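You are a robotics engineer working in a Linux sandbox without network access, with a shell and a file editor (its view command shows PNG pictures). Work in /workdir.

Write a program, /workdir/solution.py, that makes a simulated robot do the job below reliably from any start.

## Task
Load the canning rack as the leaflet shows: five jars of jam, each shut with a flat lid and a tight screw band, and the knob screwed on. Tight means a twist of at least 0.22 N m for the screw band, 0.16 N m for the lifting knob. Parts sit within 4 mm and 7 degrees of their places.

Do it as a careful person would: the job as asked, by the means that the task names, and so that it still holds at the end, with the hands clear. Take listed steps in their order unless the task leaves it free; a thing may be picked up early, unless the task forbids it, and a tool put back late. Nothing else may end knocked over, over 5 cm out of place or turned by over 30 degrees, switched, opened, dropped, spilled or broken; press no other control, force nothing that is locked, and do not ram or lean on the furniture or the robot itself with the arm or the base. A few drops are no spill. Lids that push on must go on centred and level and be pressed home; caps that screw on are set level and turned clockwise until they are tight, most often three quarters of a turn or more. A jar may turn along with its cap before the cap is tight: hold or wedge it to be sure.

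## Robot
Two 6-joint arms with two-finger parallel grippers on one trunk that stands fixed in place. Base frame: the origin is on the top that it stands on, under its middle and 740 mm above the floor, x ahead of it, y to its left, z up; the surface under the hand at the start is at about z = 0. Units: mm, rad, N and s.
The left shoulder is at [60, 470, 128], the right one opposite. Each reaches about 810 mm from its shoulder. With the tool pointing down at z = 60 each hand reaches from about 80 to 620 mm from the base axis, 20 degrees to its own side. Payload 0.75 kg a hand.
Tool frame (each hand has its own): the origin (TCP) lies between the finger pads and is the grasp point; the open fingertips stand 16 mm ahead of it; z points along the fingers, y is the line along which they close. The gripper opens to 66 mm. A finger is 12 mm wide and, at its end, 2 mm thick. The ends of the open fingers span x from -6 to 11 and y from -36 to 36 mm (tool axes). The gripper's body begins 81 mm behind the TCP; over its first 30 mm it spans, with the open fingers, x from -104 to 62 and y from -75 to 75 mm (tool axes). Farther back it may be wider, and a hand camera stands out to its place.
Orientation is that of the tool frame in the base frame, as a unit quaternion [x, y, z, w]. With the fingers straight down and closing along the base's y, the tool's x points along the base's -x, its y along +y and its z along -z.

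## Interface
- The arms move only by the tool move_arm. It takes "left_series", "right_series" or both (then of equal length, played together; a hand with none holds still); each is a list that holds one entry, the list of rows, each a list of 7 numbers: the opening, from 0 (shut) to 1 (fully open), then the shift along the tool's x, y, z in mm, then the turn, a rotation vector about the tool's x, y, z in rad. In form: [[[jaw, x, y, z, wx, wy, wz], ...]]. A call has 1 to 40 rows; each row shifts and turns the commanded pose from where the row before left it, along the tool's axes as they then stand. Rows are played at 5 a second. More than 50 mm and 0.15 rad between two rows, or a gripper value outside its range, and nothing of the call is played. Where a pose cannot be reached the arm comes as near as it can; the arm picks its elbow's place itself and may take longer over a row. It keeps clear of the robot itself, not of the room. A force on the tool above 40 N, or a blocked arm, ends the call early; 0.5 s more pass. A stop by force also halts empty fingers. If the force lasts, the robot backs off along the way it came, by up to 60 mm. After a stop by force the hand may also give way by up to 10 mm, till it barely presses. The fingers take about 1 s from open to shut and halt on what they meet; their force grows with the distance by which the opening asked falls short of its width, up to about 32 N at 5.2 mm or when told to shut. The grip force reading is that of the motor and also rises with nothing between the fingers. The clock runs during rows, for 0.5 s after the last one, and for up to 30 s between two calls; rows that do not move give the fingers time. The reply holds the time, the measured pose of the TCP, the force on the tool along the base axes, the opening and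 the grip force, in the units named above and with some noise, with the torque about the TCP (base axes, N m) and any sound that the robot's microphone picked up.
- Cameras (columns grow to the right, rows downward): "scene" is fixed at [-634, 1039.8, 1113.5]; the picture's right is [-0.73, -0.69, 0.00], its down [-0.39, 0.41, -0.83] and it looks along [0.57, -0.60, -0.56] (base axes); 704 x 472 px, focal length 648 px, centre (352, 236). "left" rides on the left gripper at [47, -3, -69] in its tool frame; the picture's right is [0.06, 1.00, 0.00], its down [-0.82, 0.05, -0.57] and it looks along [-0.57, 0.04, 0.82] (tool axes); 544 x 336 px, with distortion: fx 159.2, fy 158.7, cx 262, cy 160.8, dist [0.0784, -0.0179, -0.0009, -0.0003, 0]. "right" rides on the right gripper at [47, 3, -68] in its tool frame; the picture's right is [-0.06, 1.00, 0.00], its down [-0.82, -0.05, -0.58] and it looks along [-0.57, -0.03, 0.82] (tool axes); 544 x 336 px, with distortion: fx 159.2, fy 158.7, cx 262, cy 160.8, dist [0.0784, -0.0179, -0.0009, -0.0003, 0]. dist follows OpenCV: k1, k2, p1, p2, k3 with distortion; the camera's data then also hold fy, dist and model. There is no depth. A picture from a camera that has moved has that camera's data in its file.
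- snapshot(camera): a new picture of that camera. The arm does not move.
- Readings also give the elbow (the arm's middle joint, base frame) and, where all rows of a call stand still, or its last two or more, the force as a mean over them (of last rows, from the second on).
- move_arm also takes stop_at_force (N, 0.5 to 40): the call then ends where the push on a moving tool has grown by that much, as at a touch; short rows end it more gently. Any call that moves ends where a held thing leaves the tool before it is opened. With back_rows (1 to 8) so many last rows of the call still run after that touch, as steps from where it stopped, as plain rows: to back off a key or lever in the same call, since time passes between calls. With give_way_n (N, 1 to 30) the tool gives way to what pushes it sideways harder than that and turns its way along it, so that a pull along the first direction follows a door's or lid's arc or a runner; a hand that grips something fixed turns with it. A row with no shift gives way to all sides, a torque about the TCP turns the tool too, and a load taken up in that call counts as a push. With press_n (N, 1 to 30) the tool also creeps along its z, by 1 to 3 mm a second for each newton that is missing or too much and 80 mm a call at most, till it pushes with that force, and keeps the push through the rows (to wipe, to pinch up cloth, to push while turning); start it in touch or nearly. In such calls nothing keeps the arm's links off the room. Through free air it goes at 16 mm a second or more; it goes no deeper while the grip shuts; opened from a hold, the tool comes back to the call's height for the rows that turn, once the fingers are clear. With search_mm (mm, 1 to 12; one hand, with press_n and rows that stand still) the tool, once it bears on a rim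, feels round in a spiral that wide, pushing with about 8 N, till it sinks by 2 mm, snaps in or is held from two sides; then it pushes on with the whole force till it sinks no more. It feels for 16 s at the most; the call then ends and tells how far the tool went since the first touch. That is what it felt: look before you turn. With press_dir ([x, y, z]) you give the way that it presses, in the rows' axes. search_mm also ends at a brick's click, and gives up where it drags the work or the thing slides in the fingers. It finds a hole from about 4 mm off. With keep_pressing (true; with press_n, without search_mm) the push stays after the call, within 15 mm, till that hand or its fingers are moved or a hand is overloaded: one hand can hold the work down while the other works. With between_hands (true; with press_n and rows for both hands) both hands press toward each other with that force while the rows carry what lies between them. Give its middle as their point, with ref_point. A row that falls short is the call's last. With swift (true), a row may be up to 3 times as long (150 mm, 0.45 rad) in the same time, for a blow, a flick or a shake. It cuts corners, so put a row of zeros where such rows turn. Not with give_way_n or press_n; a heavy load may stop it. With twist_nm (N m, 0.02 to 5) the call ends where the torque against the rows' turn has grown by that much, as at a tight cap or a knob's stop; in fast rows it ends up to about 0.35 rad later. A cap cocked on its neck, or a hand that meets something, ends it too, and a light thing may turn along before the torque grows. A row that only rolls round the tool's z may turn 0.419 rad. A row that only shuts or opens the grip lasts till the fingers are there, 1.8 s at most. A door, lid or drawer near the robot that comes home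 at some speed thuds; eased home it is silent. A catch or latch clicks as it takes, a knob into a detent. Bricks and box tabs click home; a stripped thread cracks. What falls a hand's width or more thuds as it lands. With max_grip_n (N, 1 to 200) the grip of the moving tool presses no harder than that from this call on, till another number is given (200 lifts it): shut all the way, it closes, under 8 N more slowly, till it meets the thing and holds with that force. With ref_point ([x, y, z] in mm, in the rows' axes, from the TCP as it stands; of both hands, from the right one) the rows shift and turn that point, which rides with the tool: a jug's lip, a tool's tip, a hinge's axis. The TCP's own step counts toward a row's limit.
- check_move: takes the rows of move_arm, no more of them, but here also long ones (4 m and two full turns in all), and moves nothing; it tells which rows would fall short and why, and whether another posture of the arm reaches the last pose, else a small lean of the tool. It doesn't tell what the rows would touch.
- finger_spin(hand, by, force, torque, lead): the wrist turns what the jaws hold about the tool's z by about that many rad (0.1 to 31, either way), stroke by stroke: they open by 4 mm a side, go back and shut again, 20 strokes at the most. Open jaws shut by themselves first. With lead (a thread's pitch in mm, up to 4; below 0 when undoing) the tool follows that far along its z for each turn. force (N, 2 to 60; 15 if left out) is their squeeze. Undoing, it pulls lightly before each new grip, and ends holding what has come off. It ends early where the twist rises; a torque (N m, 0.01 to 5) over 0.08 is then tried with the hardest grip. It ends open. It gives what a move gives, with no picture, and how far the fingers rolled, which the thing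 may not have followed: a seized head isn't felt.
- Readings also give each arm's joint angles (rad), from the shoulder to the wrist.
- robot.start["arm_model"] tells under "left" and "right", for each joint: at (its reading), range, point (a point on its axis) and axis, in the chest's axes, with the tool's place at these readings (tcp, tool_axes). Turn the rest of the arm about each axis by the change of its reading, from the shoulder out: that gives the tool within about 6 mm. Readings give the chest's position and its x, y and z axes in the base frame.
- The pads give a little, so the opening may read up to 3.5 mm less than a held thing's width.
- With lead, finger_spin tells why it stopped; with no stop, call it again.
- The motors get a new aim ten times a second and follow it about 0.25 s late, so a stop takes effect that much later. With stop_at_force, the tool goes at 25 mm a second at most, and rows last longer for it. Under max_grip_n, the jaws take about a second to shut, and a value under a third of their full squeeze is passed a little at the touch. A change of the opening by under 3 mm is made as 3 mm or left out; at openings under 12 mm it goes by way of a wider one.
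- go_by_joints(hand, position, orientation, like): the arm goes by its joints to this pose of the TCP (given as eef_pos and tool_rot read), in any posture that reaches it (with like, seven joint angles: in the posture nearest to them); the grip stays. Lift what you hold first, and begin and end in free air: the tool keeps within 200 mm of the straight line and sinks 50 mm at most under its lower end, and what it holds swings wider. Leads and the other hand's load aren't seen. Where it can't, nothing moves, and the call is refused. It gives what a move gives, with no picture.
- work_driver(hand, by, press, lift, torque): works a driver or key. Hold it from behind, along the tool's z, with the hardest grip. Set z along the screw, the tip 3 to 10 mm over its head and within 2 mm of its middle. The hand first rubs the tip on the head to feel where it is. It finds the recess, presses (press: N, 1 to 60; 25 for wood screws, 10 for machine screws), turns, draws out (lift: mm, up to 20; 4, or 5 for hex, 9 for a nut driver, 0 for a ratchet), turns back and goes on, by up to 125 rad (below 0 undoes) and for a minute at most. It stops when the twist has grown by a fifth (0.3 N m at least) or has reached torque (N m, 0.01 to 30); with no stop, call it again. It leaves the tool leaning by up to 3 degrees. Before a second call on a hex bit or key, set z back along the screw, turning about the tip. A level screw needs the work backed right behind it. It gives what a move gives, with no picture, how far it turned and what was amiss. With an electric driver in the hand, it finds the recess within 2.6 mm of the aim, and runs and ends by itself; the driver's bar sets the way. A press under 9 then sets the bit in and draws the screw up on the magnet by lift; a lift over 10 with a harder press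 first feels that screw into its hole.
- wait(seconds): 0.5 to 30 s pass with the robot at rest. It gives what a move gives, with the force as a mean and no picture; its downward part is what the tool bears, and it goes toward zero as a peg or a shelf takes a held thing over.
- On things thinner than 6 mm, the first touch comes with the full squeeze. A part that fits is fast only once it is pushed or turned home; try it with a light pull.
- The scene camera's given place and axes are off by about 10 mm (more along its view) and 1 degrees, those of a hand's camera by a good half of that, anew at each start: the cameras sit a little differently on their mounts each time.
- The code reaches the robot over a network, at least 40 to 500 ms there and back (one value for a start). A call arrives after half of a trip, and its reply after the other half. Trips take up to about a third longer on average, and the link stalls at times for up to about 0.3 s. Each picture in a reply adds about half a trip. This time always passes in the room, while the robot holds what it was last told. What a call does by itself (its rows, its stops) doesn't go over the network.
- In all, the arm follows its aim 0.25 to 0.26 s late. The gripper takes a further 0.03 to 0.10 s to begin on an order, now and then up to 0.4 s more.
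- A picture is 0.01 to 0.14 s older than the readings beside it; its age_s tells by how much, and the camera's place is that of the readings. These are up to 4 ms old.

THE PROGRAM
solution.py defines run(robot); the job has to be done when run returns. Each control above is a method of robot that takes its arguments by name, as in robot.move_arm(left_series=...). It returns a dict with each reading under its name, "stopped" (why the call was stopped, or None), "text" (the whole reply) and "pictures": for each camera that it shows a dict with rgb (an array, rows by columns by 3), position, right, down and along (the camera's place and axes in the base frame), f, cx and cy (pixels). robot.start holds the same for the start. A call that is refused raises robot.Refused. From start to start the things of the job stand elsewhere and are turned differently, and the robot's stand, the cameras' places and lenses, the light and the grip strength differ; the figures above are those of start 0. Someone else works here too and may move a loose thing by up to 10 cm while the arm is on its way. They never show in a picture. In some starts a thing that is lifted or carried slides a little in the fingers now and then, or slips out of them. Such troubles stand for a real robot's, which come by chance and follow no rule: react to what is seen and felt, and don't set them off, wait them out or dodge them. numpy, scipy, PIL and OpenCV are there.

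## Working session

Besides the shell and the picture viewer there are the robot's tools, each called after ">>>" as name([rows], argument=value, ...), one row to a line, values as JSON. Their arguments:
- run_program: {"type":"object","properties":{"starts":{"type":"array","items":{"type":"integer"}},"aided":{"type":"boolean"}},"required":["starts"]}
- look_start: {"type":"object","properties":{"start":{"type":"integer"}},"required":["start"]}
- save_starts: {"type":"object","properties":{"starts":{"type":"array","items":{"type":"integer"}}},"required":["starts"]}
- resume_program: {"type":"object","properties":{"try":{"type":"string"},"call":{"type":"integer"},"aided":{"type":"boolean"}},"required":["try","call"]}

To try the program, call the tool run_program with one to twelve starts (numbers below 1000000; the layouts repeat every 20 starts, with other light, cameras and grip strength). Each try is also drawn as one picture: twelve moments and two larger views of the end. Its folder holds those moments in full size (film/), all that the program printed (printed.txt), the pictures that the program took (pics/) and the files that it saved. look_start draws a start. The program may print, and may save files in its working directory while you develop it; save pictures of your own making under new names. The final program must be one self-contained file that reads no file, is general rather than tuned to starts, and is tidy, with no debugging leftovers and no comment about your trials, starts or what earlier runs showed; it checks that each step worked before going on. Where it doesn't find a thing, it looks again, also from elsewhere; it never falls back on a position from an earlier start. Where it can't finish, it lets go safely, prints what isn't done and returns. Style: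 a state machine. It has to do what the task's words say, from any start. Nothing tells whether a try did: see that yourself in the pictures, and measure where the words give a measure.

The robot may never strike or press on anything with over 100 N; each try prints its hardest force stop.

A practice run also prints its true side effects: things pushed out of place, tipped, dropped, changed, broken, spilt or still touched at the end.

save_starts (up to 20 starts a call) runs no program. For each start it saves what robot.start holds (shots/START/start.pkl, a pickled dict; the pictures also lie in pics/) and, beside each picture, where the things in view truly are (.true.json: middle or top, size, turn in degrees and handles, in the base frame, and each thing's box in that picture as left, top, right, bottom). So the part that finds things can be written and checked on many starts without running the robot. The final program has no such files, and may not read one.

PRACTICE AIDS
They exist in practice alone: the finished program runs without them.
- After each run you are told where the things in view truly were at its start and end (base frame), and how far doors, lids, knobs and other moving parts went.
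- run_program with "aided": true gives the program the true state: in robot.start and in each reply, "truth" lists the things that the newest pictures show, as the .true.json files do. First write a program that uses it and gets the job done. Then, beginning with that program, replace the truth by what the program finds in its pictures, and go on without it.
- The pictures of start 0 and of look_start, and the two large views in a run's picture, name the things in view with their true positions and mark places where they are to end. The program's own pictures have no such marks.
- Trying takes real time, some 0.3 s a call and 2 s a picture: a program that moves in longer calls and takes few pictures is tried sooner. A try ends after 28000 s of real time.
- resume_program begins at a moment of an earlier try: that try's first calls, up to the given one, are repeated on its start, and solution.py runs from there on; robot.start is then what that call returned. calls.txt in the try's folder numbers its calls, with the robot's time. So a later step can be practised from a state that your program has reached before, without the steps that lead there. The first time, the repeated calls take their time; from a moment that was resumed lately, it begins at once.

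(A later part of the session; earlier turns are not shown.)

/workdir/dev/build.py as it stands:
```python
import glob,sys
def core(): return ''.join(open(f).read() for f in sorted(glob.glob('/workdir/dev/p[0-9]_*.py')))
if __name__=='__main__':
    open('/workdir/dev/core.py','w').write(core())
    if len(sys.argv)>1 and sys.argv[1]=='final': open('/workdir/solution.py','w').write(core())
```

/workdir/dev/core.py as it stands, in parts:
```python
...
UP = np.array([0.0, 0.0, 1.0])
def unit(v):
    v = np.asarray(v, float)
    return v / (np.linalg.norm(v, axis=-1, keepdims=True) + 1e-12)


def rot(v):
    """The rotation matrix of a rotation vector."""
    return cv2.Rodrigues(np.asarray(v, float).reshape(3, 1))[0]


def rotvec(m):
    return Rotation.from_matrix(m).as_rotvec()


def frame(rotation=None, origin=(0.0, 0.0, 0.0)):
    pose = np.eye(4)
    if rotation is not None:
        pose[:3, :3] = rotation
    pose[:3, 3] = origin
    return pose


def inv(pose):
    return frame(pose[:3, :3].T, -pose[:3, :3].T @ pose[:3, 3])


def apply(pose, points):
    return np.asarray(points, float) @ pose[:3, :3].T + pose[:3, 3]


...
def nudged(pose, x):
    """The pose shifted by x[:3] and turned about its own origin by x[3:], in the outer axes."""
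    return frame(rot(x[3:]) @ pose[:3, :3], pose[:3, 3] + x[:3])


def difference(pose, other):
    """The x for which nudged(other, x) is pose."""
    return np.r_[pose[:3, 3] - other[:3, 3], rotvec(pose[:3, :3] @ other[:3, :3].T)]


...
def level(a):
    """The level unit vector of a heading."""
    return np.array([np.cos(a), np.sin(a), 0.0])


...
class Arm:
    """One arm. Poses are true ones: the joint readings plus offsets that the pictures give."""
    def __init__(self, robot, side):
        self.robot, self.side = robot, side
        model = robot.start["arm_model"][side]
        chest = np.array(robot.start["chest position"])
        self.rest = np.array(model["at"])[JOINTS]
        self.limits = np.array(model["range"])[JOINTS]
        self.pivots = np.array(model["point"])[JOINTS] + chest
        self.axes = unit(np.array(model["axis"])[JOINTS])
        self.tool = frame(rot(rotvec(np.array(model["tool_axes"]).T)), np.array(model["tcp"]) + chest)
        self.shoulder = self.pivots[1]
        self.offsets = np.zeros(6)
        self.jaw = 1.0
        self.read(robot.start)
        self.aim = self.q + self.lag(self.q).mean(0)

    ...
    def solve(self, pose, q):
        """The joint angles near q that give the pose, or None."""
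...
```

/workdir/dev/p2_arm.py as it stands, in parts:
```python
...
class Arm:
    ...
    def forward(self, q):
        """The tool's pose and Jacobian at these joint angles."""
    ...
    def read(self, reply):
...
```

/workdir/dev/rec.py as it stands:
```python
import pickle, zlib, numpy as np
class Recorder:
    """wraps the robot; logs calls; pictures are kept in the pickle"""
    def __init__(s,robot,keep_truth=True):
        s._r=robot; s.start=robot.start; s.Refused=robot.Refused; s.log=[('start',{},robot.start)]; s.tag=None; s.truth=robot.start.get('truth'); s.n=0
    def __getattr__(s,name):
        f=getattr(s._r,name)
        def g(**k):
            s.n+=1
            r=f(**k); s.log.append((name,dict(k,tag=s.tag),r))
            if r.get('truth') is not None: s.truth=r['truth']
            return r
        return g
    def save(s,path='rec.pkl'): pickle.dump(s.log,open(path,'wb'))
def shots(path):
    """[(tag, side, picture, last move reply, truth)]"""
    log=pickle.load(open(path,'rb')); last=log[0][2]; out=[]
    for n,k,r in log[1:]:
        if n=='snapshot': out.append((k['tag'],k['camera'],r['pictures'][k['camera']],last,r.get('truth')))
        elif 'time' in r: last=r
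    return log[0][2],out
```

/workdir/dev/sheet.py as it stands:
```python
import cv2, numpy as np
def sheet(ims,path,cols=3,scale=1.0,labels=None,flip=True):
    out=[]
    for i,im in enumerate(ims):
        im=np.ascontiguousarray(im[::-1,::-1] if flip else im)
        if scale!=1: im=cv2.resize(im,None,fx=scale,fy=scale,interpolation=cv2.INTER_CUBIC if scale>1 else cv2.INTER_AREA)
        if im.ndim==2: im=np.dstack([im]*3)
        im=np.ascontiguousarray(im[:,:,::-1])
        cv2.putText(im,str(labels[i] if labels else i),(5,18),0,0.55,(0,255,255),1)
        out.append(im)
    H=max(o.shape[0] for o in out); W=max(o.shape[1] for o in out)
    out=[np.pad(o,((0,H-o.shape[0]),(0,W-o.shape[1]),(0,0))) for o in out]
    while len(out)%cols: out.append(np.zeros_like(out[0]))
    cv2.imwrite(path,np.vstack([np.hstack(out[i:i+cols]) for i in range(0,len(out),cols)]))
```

View /workdir/v/a.png

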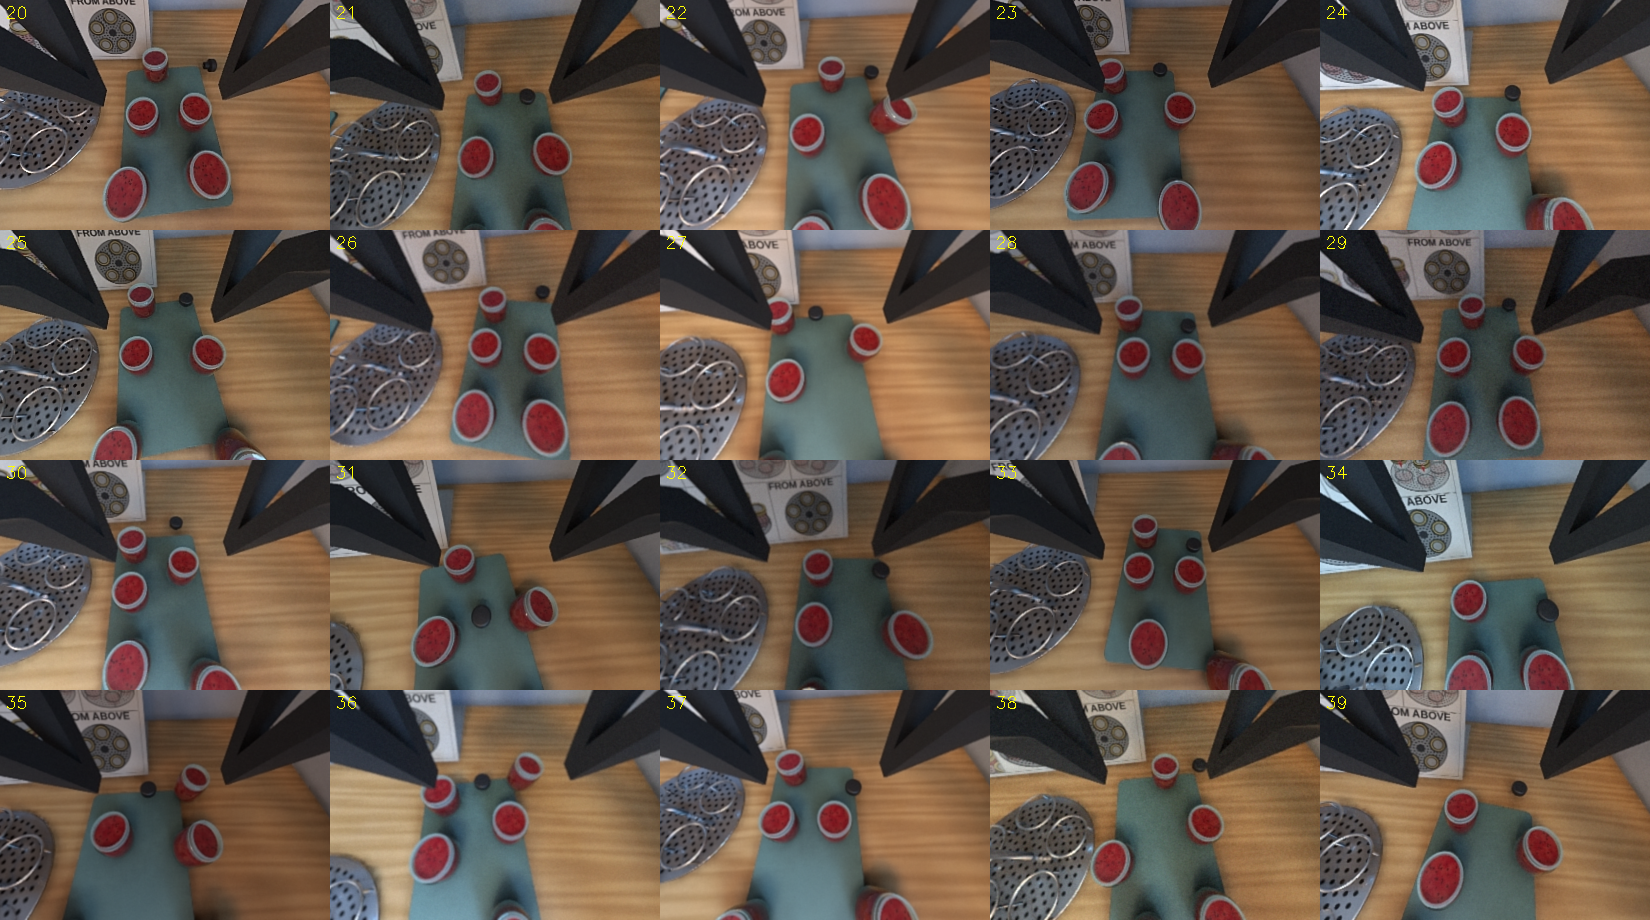

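```bash
cd /workdir
cat > dev/p3_view.py <<'E'

# ---------------------------------------------------------------- pictures

# A finger's outline in the tool frame, with y counted from the inner face: far edge, tip, near edge.
FINGER = np.array([[[-0.59, 0, 15.85], [-25.45, 6.89, -52.0]],
                   [[-0.59, 0, 15.85], [9.17, 0, 15.85]],
                   [[9.17, 1.78, 15.85], [19.39, 24.64, -36.0]]])


def blur(image, sigma):
    return cv2.GaussianBlur(image, (0, 0), sigma)


def sample(image, uv):
    """The image's values at pixel places."""
    flat = np.asarray(uv, np.float32).reshape(-1, 2)
    padded = np.resize(flat, (-(-max(len(flat), 1) // 256), 256, 2))
    values = cv2.remap(image, padded, None, cv2.INTER_LINEAR, borderMode=cv2.BORDER_REPLICATE)
    return values.reshape(-1, *image.shape[2:])[:len(flat)].reshape(uv.shape[:-1] + image.shape[2:])


def fit(residual, x, spread, scale=0.5, rounds=4):
    """Robust Gauss-Newton for residuals in pixels; x is drawn toward 0 with the given spread."""
    x, spread = np.array(x, float), np.asarray(spread, float)
    for _ in range(rounds):
        r = residual(x)
        slopes = np.stack([(residual(x + e * 1e-3) - r) * 1e3 for e in np.diag(spread)], 1)
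        weighted = slopes.T / (scale ** 2 + r ** 2)
        x -= spread * np.linalg.solve(weighted @ slopes + np.eye(len(x)), weighted @ r + x / spread)
    return x


def steepest(profiles, steps, reach):
    """Where each profile (sampled every half pixel) rises most within reach, and by how much."""
    rise = profiles[:, 4:] - profiles[:, :-4]
    places = steps[2:-2]
    best = np.where(np.abs(places) <= reach, rise * (1 - 0.3 * (places / reach) ** 2), -np.inf).argmax(1)
    near = np.clip(best[:, None] + np.arange(-3, 4), 0, len(places) - 1)
    weights = np.maximum(np.take_along_axis(rise, near, 1), 0) ** 3 + 1e-12
    return (weights * places[near]).sum(1) / weights.sum(1), rise[np.arange(len(rise)), best]


def across(uv, normals, reach):
    """Pixel places along each normal, and their distances."""
    steps = np.arange(-np.ceil(reach) - 2.5, np.ceil(reach) + 2.6, 0.5)
    return uv[:, None] + steps[:, None] * normals[:, None], steps


def camera_pose(picture):
    axes = np.array([picture["right"], picture["down"], picture["along"]]).T
    return frame(rot(rotvec(axes)), picture["position"])


class View:
    """A picture of a hand's camera, with the tool's pose and the camera's place on the tool."""

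    def __init__(self, picture, tool, mount, width):
        self.rgb = blur(picture["rgb"].astype(np.float32), 0.5)
        self.grey = self.rgb.mean(2)
        self.size = np.array(self.grey.shape[::-1])
        self.focal = np.array([picture["f"], picture.get("fy", picture["f"])])
        self.centre = np.array([picture["cx"], picture["cy"]])
        self.dist = picture.get("dist", np.zeros(5))
        self.tool, self.mount, self.width = tool, mount, width
        self.free = self.beside_fingers()

    @property
    def pose(self):
        return self.tool @ self.mount

    @property
    def eye(self):
        return self.pose[:3, 3]

    def pixels(self, local):
        """Pixel places of points in the camera's frame."""
        k1, k2, p1, p2 = self.dist[:4]
        depth = np.maximum(local[..., 2], 1.0)
        x, y = local[..., 0] / depth, local[..., 1] / depth
        r2 = np.minimum(x * x + y * y, 3.6)
        gain = 1 + r2 * (k1 + r2 * k2)
        return np.stack([x * gain + 2 * p1 * x * y + p2 * (r2 + 2 * x * x),
                         y * gain + p1 * (r2 + 2 * y * y) + 2 * p2 * x * y], -1) * self.focal + self.centre

    def project(self, points, pose=None):
        """Pixel places of points in the base frame, or in the frame of the given pose."""
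        return self.pixels(apply(inv(self.pose) if pose is None else inv(self.pose) @ pose, points))

    def rays(self, uv):
        local = np.concatenate([(uv - self.centre) / self.focal, np.ones(uv.shape[:-1] + (1,))], -1)
        for _ in range(8):
            local[..., :2] += 0.9 * (uv - self.pixels(local)) / self.focal
        return unit(local @ self.pose[:3, :3].T)

    def on_plane(self, uv, height, pose=np.eye(4)):
        """Where the pixels' rays meet the plane at this height, in the frame of the pose."""
        eye, rays = apply(inv(pose), self.eye), self.rays(uv) @ pose[:3, :3]
        return eye + rays * ((height - eye[2]) / np.minimum(rays[..., 2:], -1e-3))

    def beside_fingers(self):
        """1 for the pixels that show neither the fingers nor the picture's border."""
        free = np.zeros(self.grey.shape, np.uint8)
        free[3:-3, 3:-3] = 1
        shares = np.linspace(0, 1.15, 12)[:, None]
        far, _, near = FINGER[:, :1] + shares * (FINGER[:, 1:] - FINGER[:, :1])
        for side in (1, -1):
            outline = (np.vstack([far[::-1], FINGER[1, 1:], near]) + [0, self.width / 2, 0]) * [1, side, 1]
            uv = self.project(outline, self.tool)
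            edge = self.centre[0] + side * 900
            uv = np.vstack([uv, [[edge, uv[-1, 1] - 25], [edge, 900], [uv[0, 0], 900]]])
            cv2.fillPoly(free, [uv.round().astype(np.int32)], 0)
        return cv2.erode(free, np.ones((5, 5), np.uint8)).astype(np.float32)

    def shows(self, uv):
        return sample(self.free, uv) > 0.9

    def plan(self, image, low, high, height, cell, pose=None):
        """The image as seen from above on a level plane: values, visibility and the cells' places."""
        x, y = np.meshgrid(np.arange(low[0], high[0], cell), np.arange(low[1], high[1], cell), indexing="ij")
        points = np.stack([x, y, np.full(x.shape, float(height))], -1)
        uv = self.project(points, pose)
        return sample(image, uv), self.shows(uv), points


def find_mount(views, nominal):
    """The camera's true place on the tool, from the outlines of the fingers; None if they don't fit."""
    shares = [np.linspace(0.08, 0.92, 24), np.linspace(0.25, 0.75, 4), np.linspace(0.08, 0.85, 24)]
    line = np.vstack([a + t[:, None] * (b - a) for (a, b), t in zip(FINGER, shares)])
    ahead = np.vstack([np.tile(unit(b - a), (len(t), 1)) for (a, b), t in zip(FINGER, shares)])
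    outward = np.r_[np.full(24, -1.0), np.ones(28)]
    spread = np.array([6, 6, 10, 0.01, 0.01, 0.01])

    def mount(x):
        return nominal @ frame(rot(x[3:]), x[:3])

    def outline(view, x):
        points = np.stack([line, line + ahead]) + [0, view.width / 2, 0]
        uv, beyond = view.pixels(apply(inv(mount(x)), np.concatenate([points, points * [1, -1, 1]], 1)))
        return uv, unit(beyond - uv)[:, ::-1] * [1, -1] * np.r_[outward, -outward][:, None]

    def contrast(x, gap):
        total = 0.0
        for view, soft in zip(views, softened):
            uv, normals = outline(view, x)
            total += np.clip(sample(soft, uv + gap * normals) - sample(soft, uv - gap * normals), -0.3, 0.6).mean()
        return total

    def misfit(x):
        return np.concatenate([((outline(view, x)[0] - uv) * normals).sum(1)[ok] for view, uv, normals, ok in edges])

    softened = [np.log(blur(view.grey, 1.5) + 5) for view in views]
    draws, x = np.random.default_rng(0), np.zeros(6)
    for count, width, gap in ((500, 0.85, 8), (300, 0.3, 5), (200, 0.1, 3)):
        x = max([x, *(x + draws.normal(size=(count, 6)) * spread * width)], key=lambda v: contrast(v, gap))
    for reach in (8, 5, 3, 2.5):
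        edges = []
        for view in views:
            uv, normals = outline(view, x)
            places, steps = across(uv, normals, reach)
            profiles = sample(view.grey, places)
            rough = steepest(np.log(profiles + 10), steps, reach)[0]
            uv = uv + rough[:, None] * normals
            places, steps = across(uv, normals, 1.5)
            offsets, rise = steepest(sample(view.grey, places), steps, 1.5)
            inside = ((uv > 3) & (uv < view.size - 4)).all(1)
            edges.append((view, uv + offsets[:, None] * normals, normals, inside & (rise > 8)))
        x = fit(misfit, x, spread, 0.4)
    return mount(x) if (np.abs(misfit(x)) < 0.6).sum() > 50 * len(views) else None


# ---------------------------------------------------------------- the rack

PLATE_RADIUS, PLATE_TOP, HOLE_PITCH = 104.0, 4.0, 12.3
HOLES = np.array([HOLE_PITCH * (k + 4 / 3) * level(2 * np.pi * i / count) + PLATE_TOP * UP
                  for k, count in enumerate((8, 14, 20, 27, 33, 39, 46)) for i in range(count)])
HOLE_TREE = cKDTree(HOLES)


def dark_spots(view, low, high, pose=None):
    """Pixel places of the hole-sized dark spots at the height of the rack's plate."""
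    shade, seen, points = view.plan(np.log(view.grey + 5), low, high, PLATE_TOP, 0.75, pose)
    spots = blur(shade, 4.0) - blur(shade, 1.7)
    i, j = np.nonzero(((spots == ndimage.maximum_filter(spots, 9)) & (spots > 0.09) & seen)[2:-2, 2:-2])
    i, j = i + 2, j + 2
    top, before, after = spots[i, j], np.stack([spots[i - 1, j], spots[i, j - 1]]), np.stack([spots[i + 1, j], spots[i, j + 1]])
    places = points[i, j]
    places[:, :2] += (0.375 * (after - before) / (2 * top - after - before + 1e-9)).T
    return view.project(places, pose)


def match_holes(view, uv, rack, spread, gates=(3.5, 2.0, 1.2)):
    """Fits the rack's pose to the dark spots; gives it and the number of holes that match."""
    x = np.zeros(6)
    for gate in gates:
        gaps, which = HOLE_TREE.query(view.on_plane(uv, PLATE_TOP, nudged(rack, x)))
        near = gaps < gate
        if near.sum() < 8:
            return rack, 0
        x = fit(lambda v: (view.project(HOLES[which[near]], nudged(rack, v)) - uv[near]).ravel(), x, spread, gate / 4, 3)
    rack = nudged(rack, x)
    return rack, int((HOLE_TREE.query(view.on_plane(uv, PLATE_TOP, rack))[0] < 0.9).sum())


def search_rack(view, low, high):
    """The rack's pose from the pattern of its holes, looked for in a stretch of the top; or None."""
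    uv = dark_spots(view, np.subtract(low, PLATE_RADIUS), np.add(high, PLATE_RADIUS))
    red, green, blue = sample(blur(view.rgb, 3), uv).T
    uv = uv[(red < 1.35 * blue) & (green < 1.25 * red)]
    if len(uv) < 40:
        return None
    spots = view.on_plane(uv, PLATE_TOP)[:, :2]
    tree = cKDTree(spots)
    regular = (np.abs(tree.query(spots, 5)[0][:, 1:] - 13) < 4.5).sum(1) >= 3
    if regular.sum() < 25:
        return None
    middle = spots[regular][np.argmax(cKDTree(spots[regular]).query_ball_point(spots[regular], 70, return_length=True))]
    for _ in range(4):
        middle = spots[regular & (np.linalg.norm(spots - middle, axis=1) < 110)].mean(0)
    near = np.linalg.norm(spots - middle, axis=1) < 135
    uv, spots = uv[near], spots[near]
    centres = middle + np.stack(np.meshgrid(*[np.arange(-50, 50.1, 1.25)] * 2), -1).reshape(-1, 2)
    rounds = np.linalg.norm(spots - centres[:, None], axis=2) / HOLE_PITCH
    scales = np.arange(0.92, 1.081, 0.02)
    scores = np.array([(np.cos(2 * np.pi * (rounds * s - 4 / 3)) * (rounds * s < 7.9)).sum(1) for s in scales])
    scores[scores < ndimage.maximum_filter(scores.reshape(-1, 81, 81), 3).reshape(scores.shape)] = 0
    spread = np.array([15, 15, 15, 0.06, 0.06, 0.06])
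    best, most = None, 39
    for s, c in zip(*np.unravel_index(np.argsort(-scores, axis=None)[:4], scores.shape)):
        start = frame(origin=view.eye + scales[s] * (np.r_[centres[c], 0] - view.eye))

        def off_circle(x):
            radii = np.hypot(*view.on_plane(uv, PLATE_TOP, nudged(start, x))[:, :2].T) / HOLE_PITCH - 4 / 3
            return HOLE_PITCH * (radii - np.clip(np.round(radii), 0, 6))

        rack = nudged(start, fit(off_circle, np.zeros(6), spread, 1.0, 6))
        places = view.on_plane(uv, PLATE_TOP, rack)
        turns = [rot(UP * a) for a in np.radians(np.arange(0, 360, 0.75))]
        turn = max(turns, key=lambda t: np.exp(-HOLE_TREE.query(places @ t)[0] ** 2 / 4).sum())
        rack, count = match_holes(view, uv, rack @ frame(turn), spread)
        if count > most:
            best, most = rack, count
        if count > 0.7 * len(uv):
            break
    return best and None if best is None else track_rack(view, best)[0]


def track_rack(view, rack, spread=(6, 6, 6, 0.03, 0.03, 0.03)):
    """The rack's pose near a known one, and the number of holes that bear it out."""
    uv = dark_spots(view, (-102, -102), (102, 102), rack)
    return match_holes(view, uv, rack, spread)
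E
sed -i 's/    return best and None if best is None else track_rack(view, best)\[0\]/    return None if best is None else track_rack(view, best)[0]/' dev/p3_view.py
python3 dev/build.py
cat > dev/data.py <<'E'
import sys,glob,pickle,os,types; sys.path.insert(0,'/workdir/dev')
from core import *
from rec import shots
from sheet import sheet
np.set_printoptions(precision=2,suppress=True,linewidth=200)
def files(): return sorted(glob.glob('/workdir/runs/00[67]_*/rec.pkl'))
class Fake:
    def __init__(s,start): s.start=start
def nominal(st,h):
    a=Arm(Fake(st),h); return inv(a.read_pose)@camera_pose(st['pictures'][h])
def truth_all(st,S):
    known=[]
    for T in [st['truth']]+[s[4] for s in S]:
        for t in T or []:
            if not any(k['name']==t['name'] and np.linalg.norm(np.array(k['centre'])-t['centre'])<20 for k in known): known.append(t)
    return known
E
cat > /tmp/a.py <<'E'
import sys; sys.path.insert(0,'/workdir/dev')
from data import *
import time
M={}
for f in files():
    st,S=shots(f)
    for h in('left','right'):
        nom=nominal(st,h); i=[k for k,s in enumerate(S) if s[0]=='half' and s[1]==h][0]
        V=[View(s[2],camera_pose(s[2])@inv(nom),nom,s[3][h+'_width']) for s in (S[i-1],S[i])]
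        V0=View(st['pictures'][h],camera_pose(st['pictures'][h])@inv(nom),nom,st[h+'_width'])
        t=time.process_time(); m=find_mount(V,nom); t=time.process_time()-t
        m1=find_mount([V0],nom)
        M[f,h]=m
        d=lambda a,b:None if a is None or b is None else difference(a,b)*[1,1,1,57.3,57.3,57.3]
        tip=np.array([0,0,16.])
        print(f[-10:-8],h[0],d(m,nom),d(m1,m),'%.1f'%t,V[1].width, None if m1 is None else apply(m1@inv(m),[0,0,60])-[0,0,60])
pickle.dump(M,open('/workdir/dev/mounts.pkl','wb'))
E
python3 /tmp/a.py
```

```text
20 l [ 4.17 -3.7  -6.94 -0.73 -0.39 -0.44] [ 0.    0.06 -0.07  0.06 -0.    0.03] 0.2 29.9 [-0.01 -0.12 -0.07]
20 r [-1.78 -3.14 -0.13 -0.07 -0.   -0.3 ] [ 0.08  0.05  0.02  0.04 -0.07  0.01] 0.2 29.9 [-0.08 -0.03 -0.04]
21 l [-7.26 -2.93  6.69 -0.6   0.39  0.04] [-0.06 -0.03  0.11 -0.03  0.01 -0.01] 0.2 30.1 [-0.03  0.03  0.11]
21 r [-0.76  1.18 -8.03  0.76 -0.06  0.19] [ 0.06 -0.14  0.1  -0.05 -0.08 -0.07] 0.2 30.1 [-0.13  0.03  0.04]
22 l [ 3.17 -0.1  -9.69  0.56  0.16 -0.11] [-0.04 -0.36  0.11 -0.13 -0.01 -0.13] 0.2 30.1 [-0.06  0.07  0.09]
22 r [-3.66 -1.08  6.13  0.13 -1.01 -0.93] [-0.01  0.09  0.19  0.09 -0.06  0.02] 0.2 30.1 [-0.14 -0.11  0.14]
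23 l [-1.93  2.    4.85 -0.75  0.03 -0.36] [-0.07  0.09  0.02  0.07  0.07  0.04] 0.2 29.9 [ 0.09 -0.09  0.08]
23 r [ 7.11 -0.23 -3.97 -0.18  0.54 -0.51] [ 0.03 -0.12  0.05 -0.07 -0.03 -0.06] 0.2 29.9 [-0.04  0.1   0.03]
24 l [-5.51  3.74  7.88 -0.52 -0.2   0.14] [-0.01 -0.09  0.14 -0.06 -0.04 -0.  ] 0.2 30.1 [-0.09  0.03  0.11]
24 r [2.74 0.81 8.8  0.49 0.28 0.6 ] [-0.05 -0.01  0.21 -0.02 -0.04 -0.02] 0.2 30.1 [-0.12  0.03  0.18]
25 l [ 4.12  3.01 -7.25 -0.33 -0.23 -0.3 ] [ 0.   -0.34  0.02 -0.13 -0.04 -0.13] 0.2 30.0 [-0.09  0.09 -0.01]
25 r [ 4.61 -4.12 -6.12 -0.02  0.23  0.35] [ 0.01 -0.03  0.11 -0.02 -0.04 -0.02] 0.2 30.0 [-0.09  0.03  0.07]
26 l [  7.23  -5.47 -16.04   0.42   0.21   0.3 ] [ 0.05  0.12  0.1   0.02 -0.04  0.08] 0.2 30.0 [-0.05 -0.01  0.07]
26 r [-2.46 -1.4   5.35  0.31  0.29  0.42] [ 0.04  0.15  0.06  0.1  -0.06  0.05] 0.2 30.0 [-0.08 -0.11  0.01]
27 l [ 3.54 -1.05 -1.5  -0.73  0.32 -0.33] [-0.03 -0.04  0.24  0.02 -0.07 -0.03] 0.2 30.1 [-0.19 -0.06  0.18]
27 r [0.38 0.87 0.61 0.44 0.27 0.28] [ 0.02  0.01  0.09  0.01 -0.04 -0.01] 0.2 30.1 [-0.06 -0.01  0.05]
28 l [ 0.94  0.29  1.09  0.23  0.09 -0.23] [ 0.05 -0.17  0.11 -0.07 -0.06 -0.06] 0.2 30.0 [-0.07  0.02  0.06]
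28 r [ 1.05 -0.05 -4.17  0.23 -0.27  0.53] [ 0.05 -0.08  0.05 -0.05 -0.06 -0.04] 0.2 30.0 [-0.09  0.07  0.  ]
29 l [ 4.12  0.42 -6.11 -0.5   0.86 -0.13] [-0.05 -0.21  0.08 -0.09  0.   -0.07] 0.2 30.0 [-0.04  0.07  0.08]
29 r [-4.34 -4.83 -6.9   0.21  0.3   0.7 ] [-0.07  0.12  0.04  0.1   0.05  0.03] 0.2 30.0 [ 0.06 -0.14  0.09]
30 l [-5.49  1.18 -0.01  0.02 -0.15 -0.25] [ 0.05  0.15  0.02  0.08 -0.02  0.08] 0.2 29.9 [ 0.01 -0.09  0.01]
30 r [ 2.56  2.12 -3.72 -0.22 -0.02  0.04] [-0.02  0.06  0.09  0.02 -0.    0.03] 0.2 29.9 [-0.02 -0.02  0.09]
31 l [-2.24 -0.9  -0.81  0.22  0.08 -0.32] [ 0.02 -0.04  0.02  0.01 -0.02 -0.02] 0.2 30.0 [-0.03 -0.04 -0.  ]
31 r [-1.   -0.69 -3.4   0.85 -0.15 -0.42] [ 0.13  0.2   0.17  0.12 -0.16  0.04] 0.2 30.0 [-0.25 -0.11  0.03]
32 l [-4.65 -0.95  4.77  0.11  0.12 -0.2 ] [-0.04 -0.1   0.1  -0.06 -0.01 -0.04] 0.2 30.0 [-0.05  0.06  0.09]
32 r [ 3.41 -5.03 -7.76 -0.11  0.   -0.81] [ 0.09  0.08  0.2   0.02 -0.12  0.02] 0.2 30.0 [-0.19  0.    0.1 ]
33 l [  3.94  -1.04 -12.2   -0.7    0.86  -0.52] [-0.01 -0.07  0.2  -0.04 -0.05 -0.01] 0.2 30.1 [-0.14  0.03  0.15]
33 r [ 5.44  0.13 -5.05 -0.28  0.02  0.58] [ 0.04  0.17  0.14  0.03 -0.1   0.07] 0.2 30.1 [-0.18  0.03  0.05]
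34 l [-2.03  2.33  5.01  0.09 -0.43 -0.27] [ 0.01 -0.14  0.07 -0.05 -0.03 -0.05] 0.2 29.9 [-0.05  0.    0.05]
34 r [-6.5   1.05  6.36  0.41 -0.15  0.12] [ 0.03  0.08  0.12  0.08 -0.04  0.02] 0.2 29.9 [-0.07 -0.1   0.08]
35 l [  4.64  -4.54 -14.21   0.19  -0.07   0.03] [-0.05  0.01  0.21  0.03 -0.03 -0.01] 0.2 30.1 [-0.11 -0.05  0.19]
35 r [-3.45 -2.39  6.33  0.1   0.65  0.64] [ 0.    0.02  0.16  0.03 -0.06 -0.01] 0.2 30.1 [-0.13 -0.04  0.12]
36 l [ 2.85  0.26  1.92 -0.35  0.12 -0.28] [ 0.01 -0.27  0.09 -0.09 -0.06 -0.11] 0.2 30.0 [-0.12  0.02  0.03]
36 r [-1.94  3.44 13.31  0.06 -0.71  0.43] [-0.02  0.02  0.08  0.04 -0.   -0.01] 0.2 30.0 [-0.03 -0.04  0.07]
37 l [-4.6  -4.97 -2.73 -0.72  0.52 -0.59] [ 0.83  3.25  1.93  0.76 -0.19  1.9 ] 0.2 30.0 [0.21 0.1  1.86]
37 r [ 3.49 -2.1   3.6  -0.57 -0.    0.05] [ 0.02  0.08  0.08  0.01 -0.05  0.03] 0.2 30.0 [-0.09  0.04  0.03]
38 l [-7.32  4.94  1.17 -0.17  0.4  -0.29] [ 0.05 -0.02  0.16 -0.01 -0.08  0.  ] 0.2 30.0 [-0.12 -0.    0.1 ]
38 r [ 9.26  0.72 -7.15  0.14 -0.21 -0.23] [-0.09 -0.15 -0.03 -0.03  0.08 -0.09] 0.2 30.0 [ 0.1  -0.01  0.06]
39 l [ 0.96  1.97 -7.23  0.09  0.08  0.77] [-0.05 -0.37  0.   -0.14  0.01 -0.14] 0.2 30.0 [-0.02  0.08  0.01]
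39 r [-0.43 -2.69  9.36  0.14 -0.18  0.53] [-0.02  0.06  0.15  0.04 -0.03  0.02] 0.2 30.0 [-0.07 -0.04  0.13]
```

```bash
cd /workdir; cat >> dev/data.py <<'E'
def views(f):
    M=pickle.load(open('/workdir/dev/mounts.pkl','rb')); st,S=shots(f); out=[]
    arms={h:Arm(Fake(st),h) for h in('left','right')}; nom={h:nominal(st,h) for h in arms}
    for tag,h,pic,r,T in [('start',h,st['pictures'][h],st,None) for h in arms]+S:
        a=arms[h]; a.read(r); tool=camera_pose(pic)@inv(nom[h]); v=View(pic,tool,M[f,h],r[h+'_width'])
        v.q=a.solve(tool,a.q); v.tag=tag; v.side=h; v.arm=a; v.read=tool; v.raw=pic['rgb']; out.append(v)
    return out,truth_all(st,S)
E
cat > /tmp/a.py <<'E'
import sys; sys.path.insert(0,'/workdir/dev')
from data import *
import time
OUT={}
for f in files():
    V,T=views(f); t=[t for t in T if t['name']=='canning rack'][0]
    line=''; tt=time.process_time()
    for i,v in enumerate(V):
        r=search_rack(v,(150,-200),(500,120)); n=0 if r is None else track_rack(v,r)[1]
        if r is not None:
            e=difference(r,frame(rot(UP*np.radians(t['yaw'])),[*t['centre'][:2],0])); bad=np.linalg.norm(e[:3])>40 or abs(e[5])>.2
            OUT[f,i]=(r,n,bad); line+=' %d%s:%d%s'%(i,v.side[0],n,'!'*int(bad))
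    print(f[-10:-8],t['centre'][:2],line,'%.1f'%((time.process_time()-tt)/len(V)))
pickle.dump(OUT,open('/workdir/dev/racks.pkl','wb'))
E
python3 /tmp/a.py
```

```text
20 [404.0, -63.0]  0l:94 1r:145 4l:110 5l:95 6l:68 7r:151 8r:112 9r:100 10r:39 11r:100 12r:90 13r:75 14r:71 15r:72 16r:57 17r:93 18r:67 25l:78 27l:99 28l:58 0.3
21 [343.0, -54.0]  0l:120 1r:146 3l:76 4l:104 6l:56 7r:153 8r:126! 9r:111! 10r:45! 11r:142 13r:123 14r:67! 15r:83 16r:59 27l:62 0.3
22 [361.0, -67.0]  0l:120 1r:153 2l:61 3l:62 4l:130 7r:149 8r:93 9r:82 11r:135 12r:57 13r:91 15r:70 16r:65 17r:99 18r:80 25l:115 27l:55 0.3
23 [371.0, -35.0]  0l:103 1r:139 4l:115 5l:92 6l:61! 7r:140 8r:130 9r:70 11r:147 12r:68 13r:79 14r:62 15r:99 16r:89 17r:111 18r:97 25l:80 27l:63 0.3
24 [338.0, -25.0]  0l:138! 1r:150 2l:101! 4l:138 7r:155 8r:132 9r:92 10r:85 11r:124 13r:127 15r:57 17r:102 18r:84 23l:78 24l:47 25l:84 0.3
25 [366.0, -64.0]  0l:134 1r:149 2l:71 3l:91 4l:123 6l:89 7r:158 8r:122 9r:95 11r:143 12r:70 15r:95 16r:79 17r:97 18r:85 25l:97 27l:56 0.3
26 [375.0, -65.0]  0l:135 1r:144 2l:54 3l:86 4l:136 5l:62 6l:57! 7r:151 11r:123 13r:78 14r:64 15r:100 19r:63 29l:78 0.3
27 [325.0, -65.0]  0l:131 1r:150 2l:85 3l:109 4l:119 6l:127 7r:147 8r:104 9r:69 10r:57 11r:122 15r:70 16r:70 17r:106 18r:89 23l:96 24l:59 25l:82 26l:55 0.3
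28 [356.0, -71.0]  0l:119 1r:141 2l:49 3l:56 4l:128 5l:45 6l:63 7r:150 8r:65 9r:47 10r:55 11r:118 15r:51 16r:46 17r:126 18r:85 25l:105 26l:49 27l:55 0.2
29 [369.0, -68.0]  0l:119 1r:150 3l:61 4l:128 5l:71 6l:95 7r:155 8r:97 9r:76 11r:123 12r:59 13r:55 14r:52 15r:94 16r:81 17r:67 18r:53 25l:94 26l:52 27l:76 28l:52 0.3
30 [394.0, -55.0]  0l:76 1r:140 4l:107 5l:49 7r:135 8r:105 9r:63 11r:127 12r:77 13r:58 14r:52 15r:68 17r:126 18r:98 25l:72 26l:40 27l:69 0.3
31 [256.0, -8.0]  0l:93 1r:81 2l:122 3l:134 4l:56 6l:114 7r:120 8r:128 9r:102 10r:114 13r:51 17r:116 18r:88 25l:79 0.3
32 [330.0, -71.0]  0l:129 1r:143 2l:78 3l:103 4l:91 6l:86 7r:146 8r:64 10r:44 11r:121 13r:54 14r:57 15r:86 16r:68 17r:110 18r:100 25l:83 27l:52 0.3
33 [383.0, -65.0]  0l:102 1r:137 2l:50 4l:128 5l:73 6l:74 7r:145 8r:109 9r:75 11r:140 12r:77 17r:122 18r:103 21l:49 25l:90 27l:81 28l:53 0.3
34 [261.0, -72.0]  0l:93 1r:95 2l:123 3l:140 7r:142 8r:152 9r:111 10r:85 11r:70 13r:137 15r:92 16r:64 17r:101 0.4
35 [325.0, -15.0]  0l:146 1r:133 2l:88 3l:89 4l:115 5l:57 6l:132 7r:147 8r:128 9r:82 10r:67 11r:105 13r:71 21l:57 25l:100 26l:67 27l:76 28l:64 0.3
36 [226.0, -37.0]  2l:137 3l:135 6l:59 7r:92 8r:142 9r:129 10r:134 15r:118 16r:88 25l:71 26l:52 0.2
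37 [399.0, -15.0]  0l:91 1r:127 2l:80! 4l:103 5l:128 7r:129 8r:53 11r:122 12r:81 15r:104 16r:105 17r:74 19r:109 20r:57 27l:80 28l:47 29l:88 30l:55 0.2
38 [325.0, -65.0]  0l:130 1r:153 2l:74 3l:78 4l:98 6l:85 7r:150 8r:128 9r:85 10r:61 11r:130 13r:71 14r:51 15r:100 16r:80 17r:79 18r:51 25l:86 0.2
39 [313.0, -58.0]  0l:121 1r:129 2l:110 3l:129 4l:83 6l:122! 7r:147 8r:140 9r:113 10r:104 11r:100! 13r:77 14r:73 17r:85! 25l:112 0.3
```

```bash
cd /workdir; cat > /tmp/a.py <<'E'
import sys; sys.path.insert(0,'/workdir/dev')
from data import *
OUT=pickle.load(open('/workdir/dev/racks.pkl','rb'))
for f in files():
    bad=[i for (g,i),o in OUT.items() if g==f and o[2]]
    if not bad: continue
    V,T=views(f); t=[t for t in T if t['name']=='canning rack'][0]
    for i in bad[:2]+[7]: print(f[-10:-8],i,V[i].side,difference(OUT[f,i][0],frame(rot(UP*np.radians(t['yaw'])),[*t['centre'][:2],0]))*[1,1,1,57.3,57.3,57.3],OUT[f,i][1])
E
python3 /tmp/a.py
```

```text
21 8 right [ 32.06 -24.04   4.61  -3.25  -3.88  -1.83] 126
21 9 right [ 31.99 -23.98   4.41  -3.28  -3.91  -1.83] 111
21 7 right [ 19.22 -21.1   -5.75  -4.24  -2.91  -1.5 ] 153
23 6 left [42.87  0.54 -2.26  0.7  -2.85  4.17] 61
23 7 right [ 2.96  6.63 -1.73  1.04 -0.29 -0.35] 140
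24 0 left [ 34.25  17.21 -28.33   4.62  -2.41   4.39] 138
24 2 left [38.74 21.3  -6.9   3.04 -3.81  4.44] 101
24 7 right [ -0.21 -27.4   -8.45  -3.61   2.21  -0.62] 155
26 6 left [ 17.43 -32.59  26.65  -4.65   0.26  56.12] 57
26 7 right [ 18.68 -14.93  -3.95  -3.59  -2.81   0.53] 151
37 2 left [ 24.3   33.68 -11.59   3.23  -0.5    3.73] 80
37 7 right [12.09 -4.31 -3.49 -1.39 -1.65 -0.83] 129
39 6 left [-47.3   -2.8  -20.35   1.64   1.93  -6.46] 122
39 11 right [-3.32 34.34 21.98  5.92  4.12 -5.12] 100
39 7 right [-25.58   7.35  -3.06   3.21   6.12  -4.76] 147
```

```bash
cd /workdir; cat > /tmp/prep.py <<'E'
import sys; sys.path.insert(0,'/workdir/dev')
from data import *
OUT=pickle.load(open('/workdir/dev/racks.pkl','rb')); D=[]
for f in files():
    V,T=views(f); t=[t for t in T if t['name']=='canning rack'][0]; rack=frame(rot(UP*np.radians(t['yaw'])),[*t['centre'][:2],0]); obs={'left':[],'right':[]}; prev={}; way={h:np.zeros(6) for h in obs}
    for i,v in enumerate(V):
        h=v.side
        if h in prev: d=v.q-prev[h]; way[h]=np.where(np.abs(d)>.01,np.sign(d),way[h])
        prev[h]=v.q
        if (f,i) in OUT and OUT[f,i][1]>=70 and v.tag!='half': obs[h].append((v.q,inv(v.tool)@OUT[f,i][0],OUT[f,i][1],way[h].copy(),i))
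    arms={v.side:v.arm for v in V}
    for a in arms.values(): a.robot=None; a.reply=None
    D.append((f[-10:-8],rack,obs,arms))
pickle.dump(D,open('/workdir/dev/kinobs.pkl','wb'))
E
python3 /tmp/prep.py; cat > /tmp/a.py <<'E'
import sys; sys.path.insert(0,'/workdir/dev')
from data import *
D=pickle.load(open('/workdir/dev/kinobs.pkl','rb'))
W=np.array([1,1,1/1.5,1/.006,1/.006,1/.004])
def grav(a,q):
    # gravity torque features per joint: weight at wrist+tool
    P,J=a.forward(q); c=P[:3,3]-120*P[:3,2]; Jc=J[2]+np.cross(J[3:].T,c-P[:3,3])[:,2]; return Jc/400
def model(a,q,way,off,g): return a.forward(q+off+g[:6]*way+g[6:12]*grav(a,q))[0]@frame(rot(g[15:18]),g[12:15])
def res(d,x,g):
    name,rack,obs,arms=d; r=nudged(rack,np.r_[x[12:14],0,0,0,x[14]]); o=[]
    for k,h in enumerate(('left','right')):
        for q,seen,n,way,i in obs[h]: o.append(difference(model(arms[h],q,way,x[6*k:6*k+6],g)@seen,r)*W)
    return np.r_[np.ravel(o),x[:12]/.04,x[12:14]/.5,x[14]/.006]
def solve(use):
    g=np.zeros(18); X=np.zeros((len(D),15)); hx=np.r_[np.full(12,1e-5),1e-3,1e-3,1e-5]; hg=np.r_[np.full(12,1e-5),[1e-3]*3,[1e-5]*3]; pg=np.r_[np.full(12,.05),[10]*3,[.05]*3]
    for it in range(5):
        A=np.diag(1/pg[use]**2); b=g[use]/pg[use]**2; keep=[]
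        for d,x in zip(D,X):
            r=res(d,x,g); w=1/np.sqrt(1+(r/3)**2) if it>1 else 1+0*r
            Jx=np.stack([(res(d,x+e,g)-r)/e.sum() for e in np.diag(hx)],1)*w[:,None]; Jg=np.stack([(res(d,x,g+e)-r)/e.sum() for e in np.diag(hg)[use]],1)*w[:,None] if use else np.zeros((len(r),0))
            H=np.linalg.solve(Jx.T@Jx,Jx.T); K=Jg-Jx@(H@Jg); A=A+K.T@K; b=b+K.T@(r*w); keep.append((H,r*w,Jg))
        dg=-np.linalg.solve(A,b) if use else np.zeros(0); g[use]+=dg
        for x,(H,r,Jg) in zip(X,keep): x-=H@(r+Jg@dg)
    R=np.vstack([res(d,x,g)[:-15].reshape(-1,6)/W for d,x in zip(D,X)])*[1,1,1,57.3,57.3,57.3]
    print('rms',np.sqrt((R**2).mean(0)),'\n back',np.degrees(g[:6]),'grav',np.degrees(g[6:12]),'tool',g[12:15],np.degrees(g[15:]),'\n off mean',np.degrees(X[:,:12].mean(0)),'\n sd',np.degrees(X[:,:12].std(0)))
    return g,X,R
solve([]); solve(list(range(12))); g,X,R=solve(list(range(18)))
pickle.dump((g,X),open('/workdir/dev/kinfit.pkl','wb'))
k=0
for d in D[:3]:
    for h in('left','right'):
        for o in d[2][h]: print(d[0],h[0],o[4],o[2],R[k]); k+=1
E
python3 /tmp/a.py
```

```text
rms [2.19 2.6  1.89 0.12 0.15 0.08] 
 back [0. 0. 0. 0. 0. 0.] grav [0. 0. 0. 0. 0. 0.] tool [0. 0. 0.] [0. 0. 0.] 
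 off mean [-0.35 -0.91  0.16 -0.14  0.29 -1.42 -0.16 -0.61 -0.06  0.03  0.27 -0.3 ] 
 sd [1.16 0.9  1.13 2.65 2.25 2.91 1.17 0.79 0.86 2.8  1.7  1.36]
rms [1.58 2.38 1.49 0.17 0.16 0.13] 
 back [0.3  0.12 0.02 0.01 0.02 0.22] grav [ 0.   -0.12  0.49  5.56 -4.49 -0.  ] tool [0. 0. 0.] [0. 0. 0.] 
 off mean [-0.26 -1.08  0.47 -0.08  0.41 -1.16 -0.18 -0.84  0.38  0.06  0.28 -0.45] 
 sd [1.15 0.92 1.14 2.66 2.25 2.89 1.16 0.79 0.85 2.79 1.7  1.41]
rms [1.36 1.85 1.24 0.16 0.18 0.11] 
 back [0.19 0.12 0.07 0.04 0.03 0.13] grav [ 0.    0.02  0.87 -5.37  2.13 -0.  ] tool [ 5.76  0.58 -1.14] [0.29 0.23 0.27] 
 off mean [-0.47 -0.06 -0.28 -0.55  0.65 -1.2  -0.65 -0.18  0.08  0.08  0.06 -1.03] 
 sd [1.15 0.96 1.2  2.68 2.24 2.87 1.14 0.73 0.81 2.8  1.71 1.39]
20 l 0 94 [-0.26 -0.19 -0.45 -0.05 -0.16  0.18]
20 l 4 110 [ 0.95 -0.9  -0.31  0.05 -0.2   0.17]
20 l 5 95 [-4.06 -2.87 -0.22  0.29 -0.22  0.12]
20 l 25 78 [ 0.29 -0.36  0.7   0.27 -0.16  0.02]
20 l 27 99 [ 0.17  4.29 -0.    0.24 -0.15  0.21]
20 r 1 145 [-0.57 -1.37 -0.68  0.18  0.13 -0.11]
20 r 7 151 [-0.47 -0.86 -1.4  -0.01  0.17 -0.09]
20 r 8 112 [ 0.93  0.58 -1.14  0.22  0.29 -0.2 ]
20 r 11 100 [ 0.9   1.53 -0.78  0.08 -0.15 -0.17]
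20 r 12 90 [-1.45  0.85 -0.04 -0.02 -0.22 -0.18]
20 r 13 75 [ 0.04  1.65  2.94  0.05 -0.21  0.17]
20 r 14 71 [-0.34  1.63  1.52 -0.2  -0.11  0.11]
20 r 15 72 [ 0.7  -1.39  0.39 -0.13 -0.07 -0.17]
20 r 17 93 [-2.71 -2.98 -0.93 -0.1  -0.18 -0.16]
21 l 0 120 [-0.24 -0.76  0.14 -0.08 -0.08  0.04]
21 l 4 104 [ 0.01  0.85 -0.42 -0.08 -0.06  0.07]
21 r 1 146 [-1.02  0.57  0.58 -0.06  0.12  0.1 ]
21 r 7 153 [-0.01  0.34  0.92 -0.06 -0.01  0.11]
21 r 8 126 [ 2.79 -0.75 -0.97 -0.06  0.19  0.07]
21 r 11 142 [-2.01  4.22 -1.76  0.   -0.19 -0.06]
21 r 13 123 [ 1.67 -0.05  0.4  -0.19 -0.24 -0.08]
21 r 15 83 [ 0.43 -0.17  0.46 -0.22 -0.21 -0.14]
22 l 0 120 [ 0.29  0.32 -1.08  0.06  0.34 -0.07]
22 l 4 130 [ 0.84  0.3  -0.56  0.05  0.32 -0.02]
22 l 25 115 [-0.5  -0.59  5.04 -0.21  0.4  -0.25]
22 r 1 153 [-0.22 -0.62  0.65  0.07  0.27  0.03]
22 r 7 149 [-0.31 -0.94  0.37  0.01  0.31  0.08]
22 r 8 93 [ 2.38 -1.24 -0.65  0.25  0.32  0.03]
22 r 11 135 [ 0.71  2.54 -2.08 -0.05 -0.01  0.02]
22 r 13 91 [-1.69  5.02 -1.1  -0.15 -0.3  -0.02]
22 r 15 70 [ 1.03  1.01  1.05 -0.03 -0.1   0.03]
22 r 17 99 [ 0.41  0.08  0.04 -0.08 -0.02  0.  ]
22 r 18 80 [-0.13  0.16  0.82 -0.15 -0.02 -0.01]
```

```bash
cd /workdir; cat > /tmp/prep.py <<'E'
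import sys; sys.path.insert(0,'/workdir/dev')
from data import *
OUT=pickle.load(open('/workdir/dev/racks.pkl','rb')); D=[]
for f in files():
    V,T=views(f); t=[t for t in T if t['name']=='canning rack'][0]; rack=frame(rot(UP*np.radians(t['yaw'])),[*t['centre'][:2],0]); prev={}; way={h:np.zeros(6) for h in ('left','right')}; obs={'left':[],'right':[]}
    for i,v in enumerate(V):
        h=v.side
        if h in prev: d=v.q-prev[h]; way[h]=np.where(np.abs(d)>.01,np.sign(d),way[h])
        prev[h]=v.q
        if (f,i) in OUT and OUT[f,i][1]>=70 and v.tag!='half':
            r=OUT[f,i][0]; uv=dark_spots(v,(-102,-102),(102,102),r); g,w=HOLE_TREE.query(v.on_plane(uv,PLATE_TOP,r)); m=g<1.2
            obs[h].append(dict(q=v.q,seen=inv(v.pose)@r,way=way[h].copy(),i=i,uv=uv[m],w=w[m],mount=v.mount))
    arms={v.side:v.arm for v in V}
    for a in arms.values(): a.robot=None; a.reply=None
    D.append((f[-10:-8],rack,obs,arms))
pickle.dump(D,open('/workdir/dev/kinobs.pkl','wb'))
E
python3 /tmp/prep.py; cat > /tmp/a.py <<'E'
import sys; sys.path.insert(0,'/workdir/dev')
from data import *
D=pickle.load(open('/workdir/dev/kinobs.pkl','rb'))
def pix(L,k):
    x,y=L[:,0]/L[:,2],L[:,1]/L[:,2]; r2=x*x+y*y; g=1+r2*(.0784+k[3]+r2*(-.0179+k[4])); p1,p2=-.0009,-.0003
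    return np.stack([x*g+2*p1*x*y+p2*(r2+2*x*x),y*g+p1*(r2+2*y*y)+2*p2*x*y],-1)*[159.2,158.7]*(1+k[0])+[262+k[1],160.8+k[2]]
K=[];E=[]
for name,rack,obs,arms in D:
    for h in obs:
        O=obs[h]
        if len(O)<4: continue
        def res(x): return np.concatenate([(pix(apply(nudged(o['seen'],x[5+6*i:11+6*i]),HOLES[o['w']]),x[:5])-o['uv']).ravel() for i,o in enumerate(O)])
        x0=np.zeros(5+6*len(O)); sp=np.r_[.05,10,10,.05,.02,np.tile([20,20,20,.1,.1,.1],len(O))]
        x=fit(res,x0,sp,.2,5); print(name,h[0],len(O),x[:5]*[100,1,1,100,100],'%.3f %.3f'%(np.median(abs(res(x0))),np.median(abs(res(x))))); K.append(x[:5])
print(np.mean(K,0)*[100,1,1,100,100],np.std(K,0)*[100,1,1,100,100])
E
python3 /tmp/a.py
```

```text
20 l 5 [-0.03 -0.92 -0.94  0.34 -0.07] 0.060 0.058
20 r 9 [-0.46 -0.29 -0.28 -0.29  0.07] 0.063 0.063
21 r 6 [-0.37 -0.5  -0.87 -0.    0.06] 0.064 0.063
22 r 8 [-0.37 -0.43 -0.73 -0.15  0.04] 0.062 0.060
23 l 4 [-0.83  0.05 -0.92 -0.54  0.13] 0.055 0.053
23 r 9 [ 0.49 -0.34  0.04  0.08 -0.03] 0.060 0.059
24 l 5 [ 0.42 -0.74 -0.15  0.22 -0.07] 0.063 0.063
24 r 8 [-0.02 -0.35 -0.37 -0.12  0.02] 0.060 0.058
25 l 5 [-0.29 -0.55 -1.18  0.03 -0.01] 0.062 0.059
25 r 9 [ 0.09 -0.37 -0.21  0.05 -0.02] 0.062 0.062
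26 r 5 [-0.26 -0.38 -0.65 -0.3   0.16] 0.075 0.071
27 l 6 [ 0.27 -0.56 -0.24  0.1  -0.03] 0.074 0.073
27 r 8 [ 0.15 -0.45 -0.42  0.02  0.  ] 0.063 0.058
28 r 5 [-0.11 -0.45 -0.52  0.04 -0.  ] 0.076 0.073
29 l 6 [ 0.49 -0.94 -0.27  0.52 -0.14] 0.066 0.064
29 r 6 [-0.36 -0.25 -0.7  -0.02  0.01] 0.074 0.073
30 r 7 [-0.54 -0.1  -0.89  0.05  0.  ] 0.065 0.065
31 l 4 [ 0.1  -0.57 -0.3   0.01 -0.03] 0.068 0.070
31 r 6 [ 0.16 -0.36 -0.14 -0.14  0.02] 0.055 0.053
32 l 5 [ 0.63 -0.75  0.05  0.3  -0.09] 0.068 0.066
32 r 6 [ 0.25 -0.24 -0.36  0.1  -0.03] 0.073 0.071
33 l 6 [ 0.61 -0.78 -0.04  0.3  -0.09] 0.059 0.059
33 r 7 [-0.34 -0.38 -0.55 -0.14  0.04] 0.059 0.060
34 r 8 [ 0.16 -0.4  -0.18 -0.03  0.  ] 0.054 0.051
35 l 6 [-0.12 -0.36 -0.34  0.05 -0.04] 0.068 0.066
35 r 5 [ 0.62 -0.2  -0.09  0.3  -0.07] 0.061 0.058
36 r 5 [ 0.23 -0.44 -0.1   0.01 -0.01] 0.064 0.061
37 l 6 [-0.15 -0.73 -0.62  0.16 -0.05] 0.062 0.061
37 r 8 [ 0.29  0.16 -0.11  0.18 -0.05] 0.068 0.068
38 l 5 [-0.25 -0.04 -0.38 -0.39  0.08] 0.060 0.058
38 r 8 [-0.61 -0.46 -0.48 -0.49  0.11] 0.070 0.068
39 l 5 [-0.14 -0.53 -0.33  0.01 -0.02] 0.058 0.055
39 r 8 [ 0.39 -0.44 -0.14  0.19 -0.05] 0.060 0.057
[ 0.   -0.43 -0.41  0.01 -0.  ] [0.38 0.25 0.31 0.23 0.07]
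```

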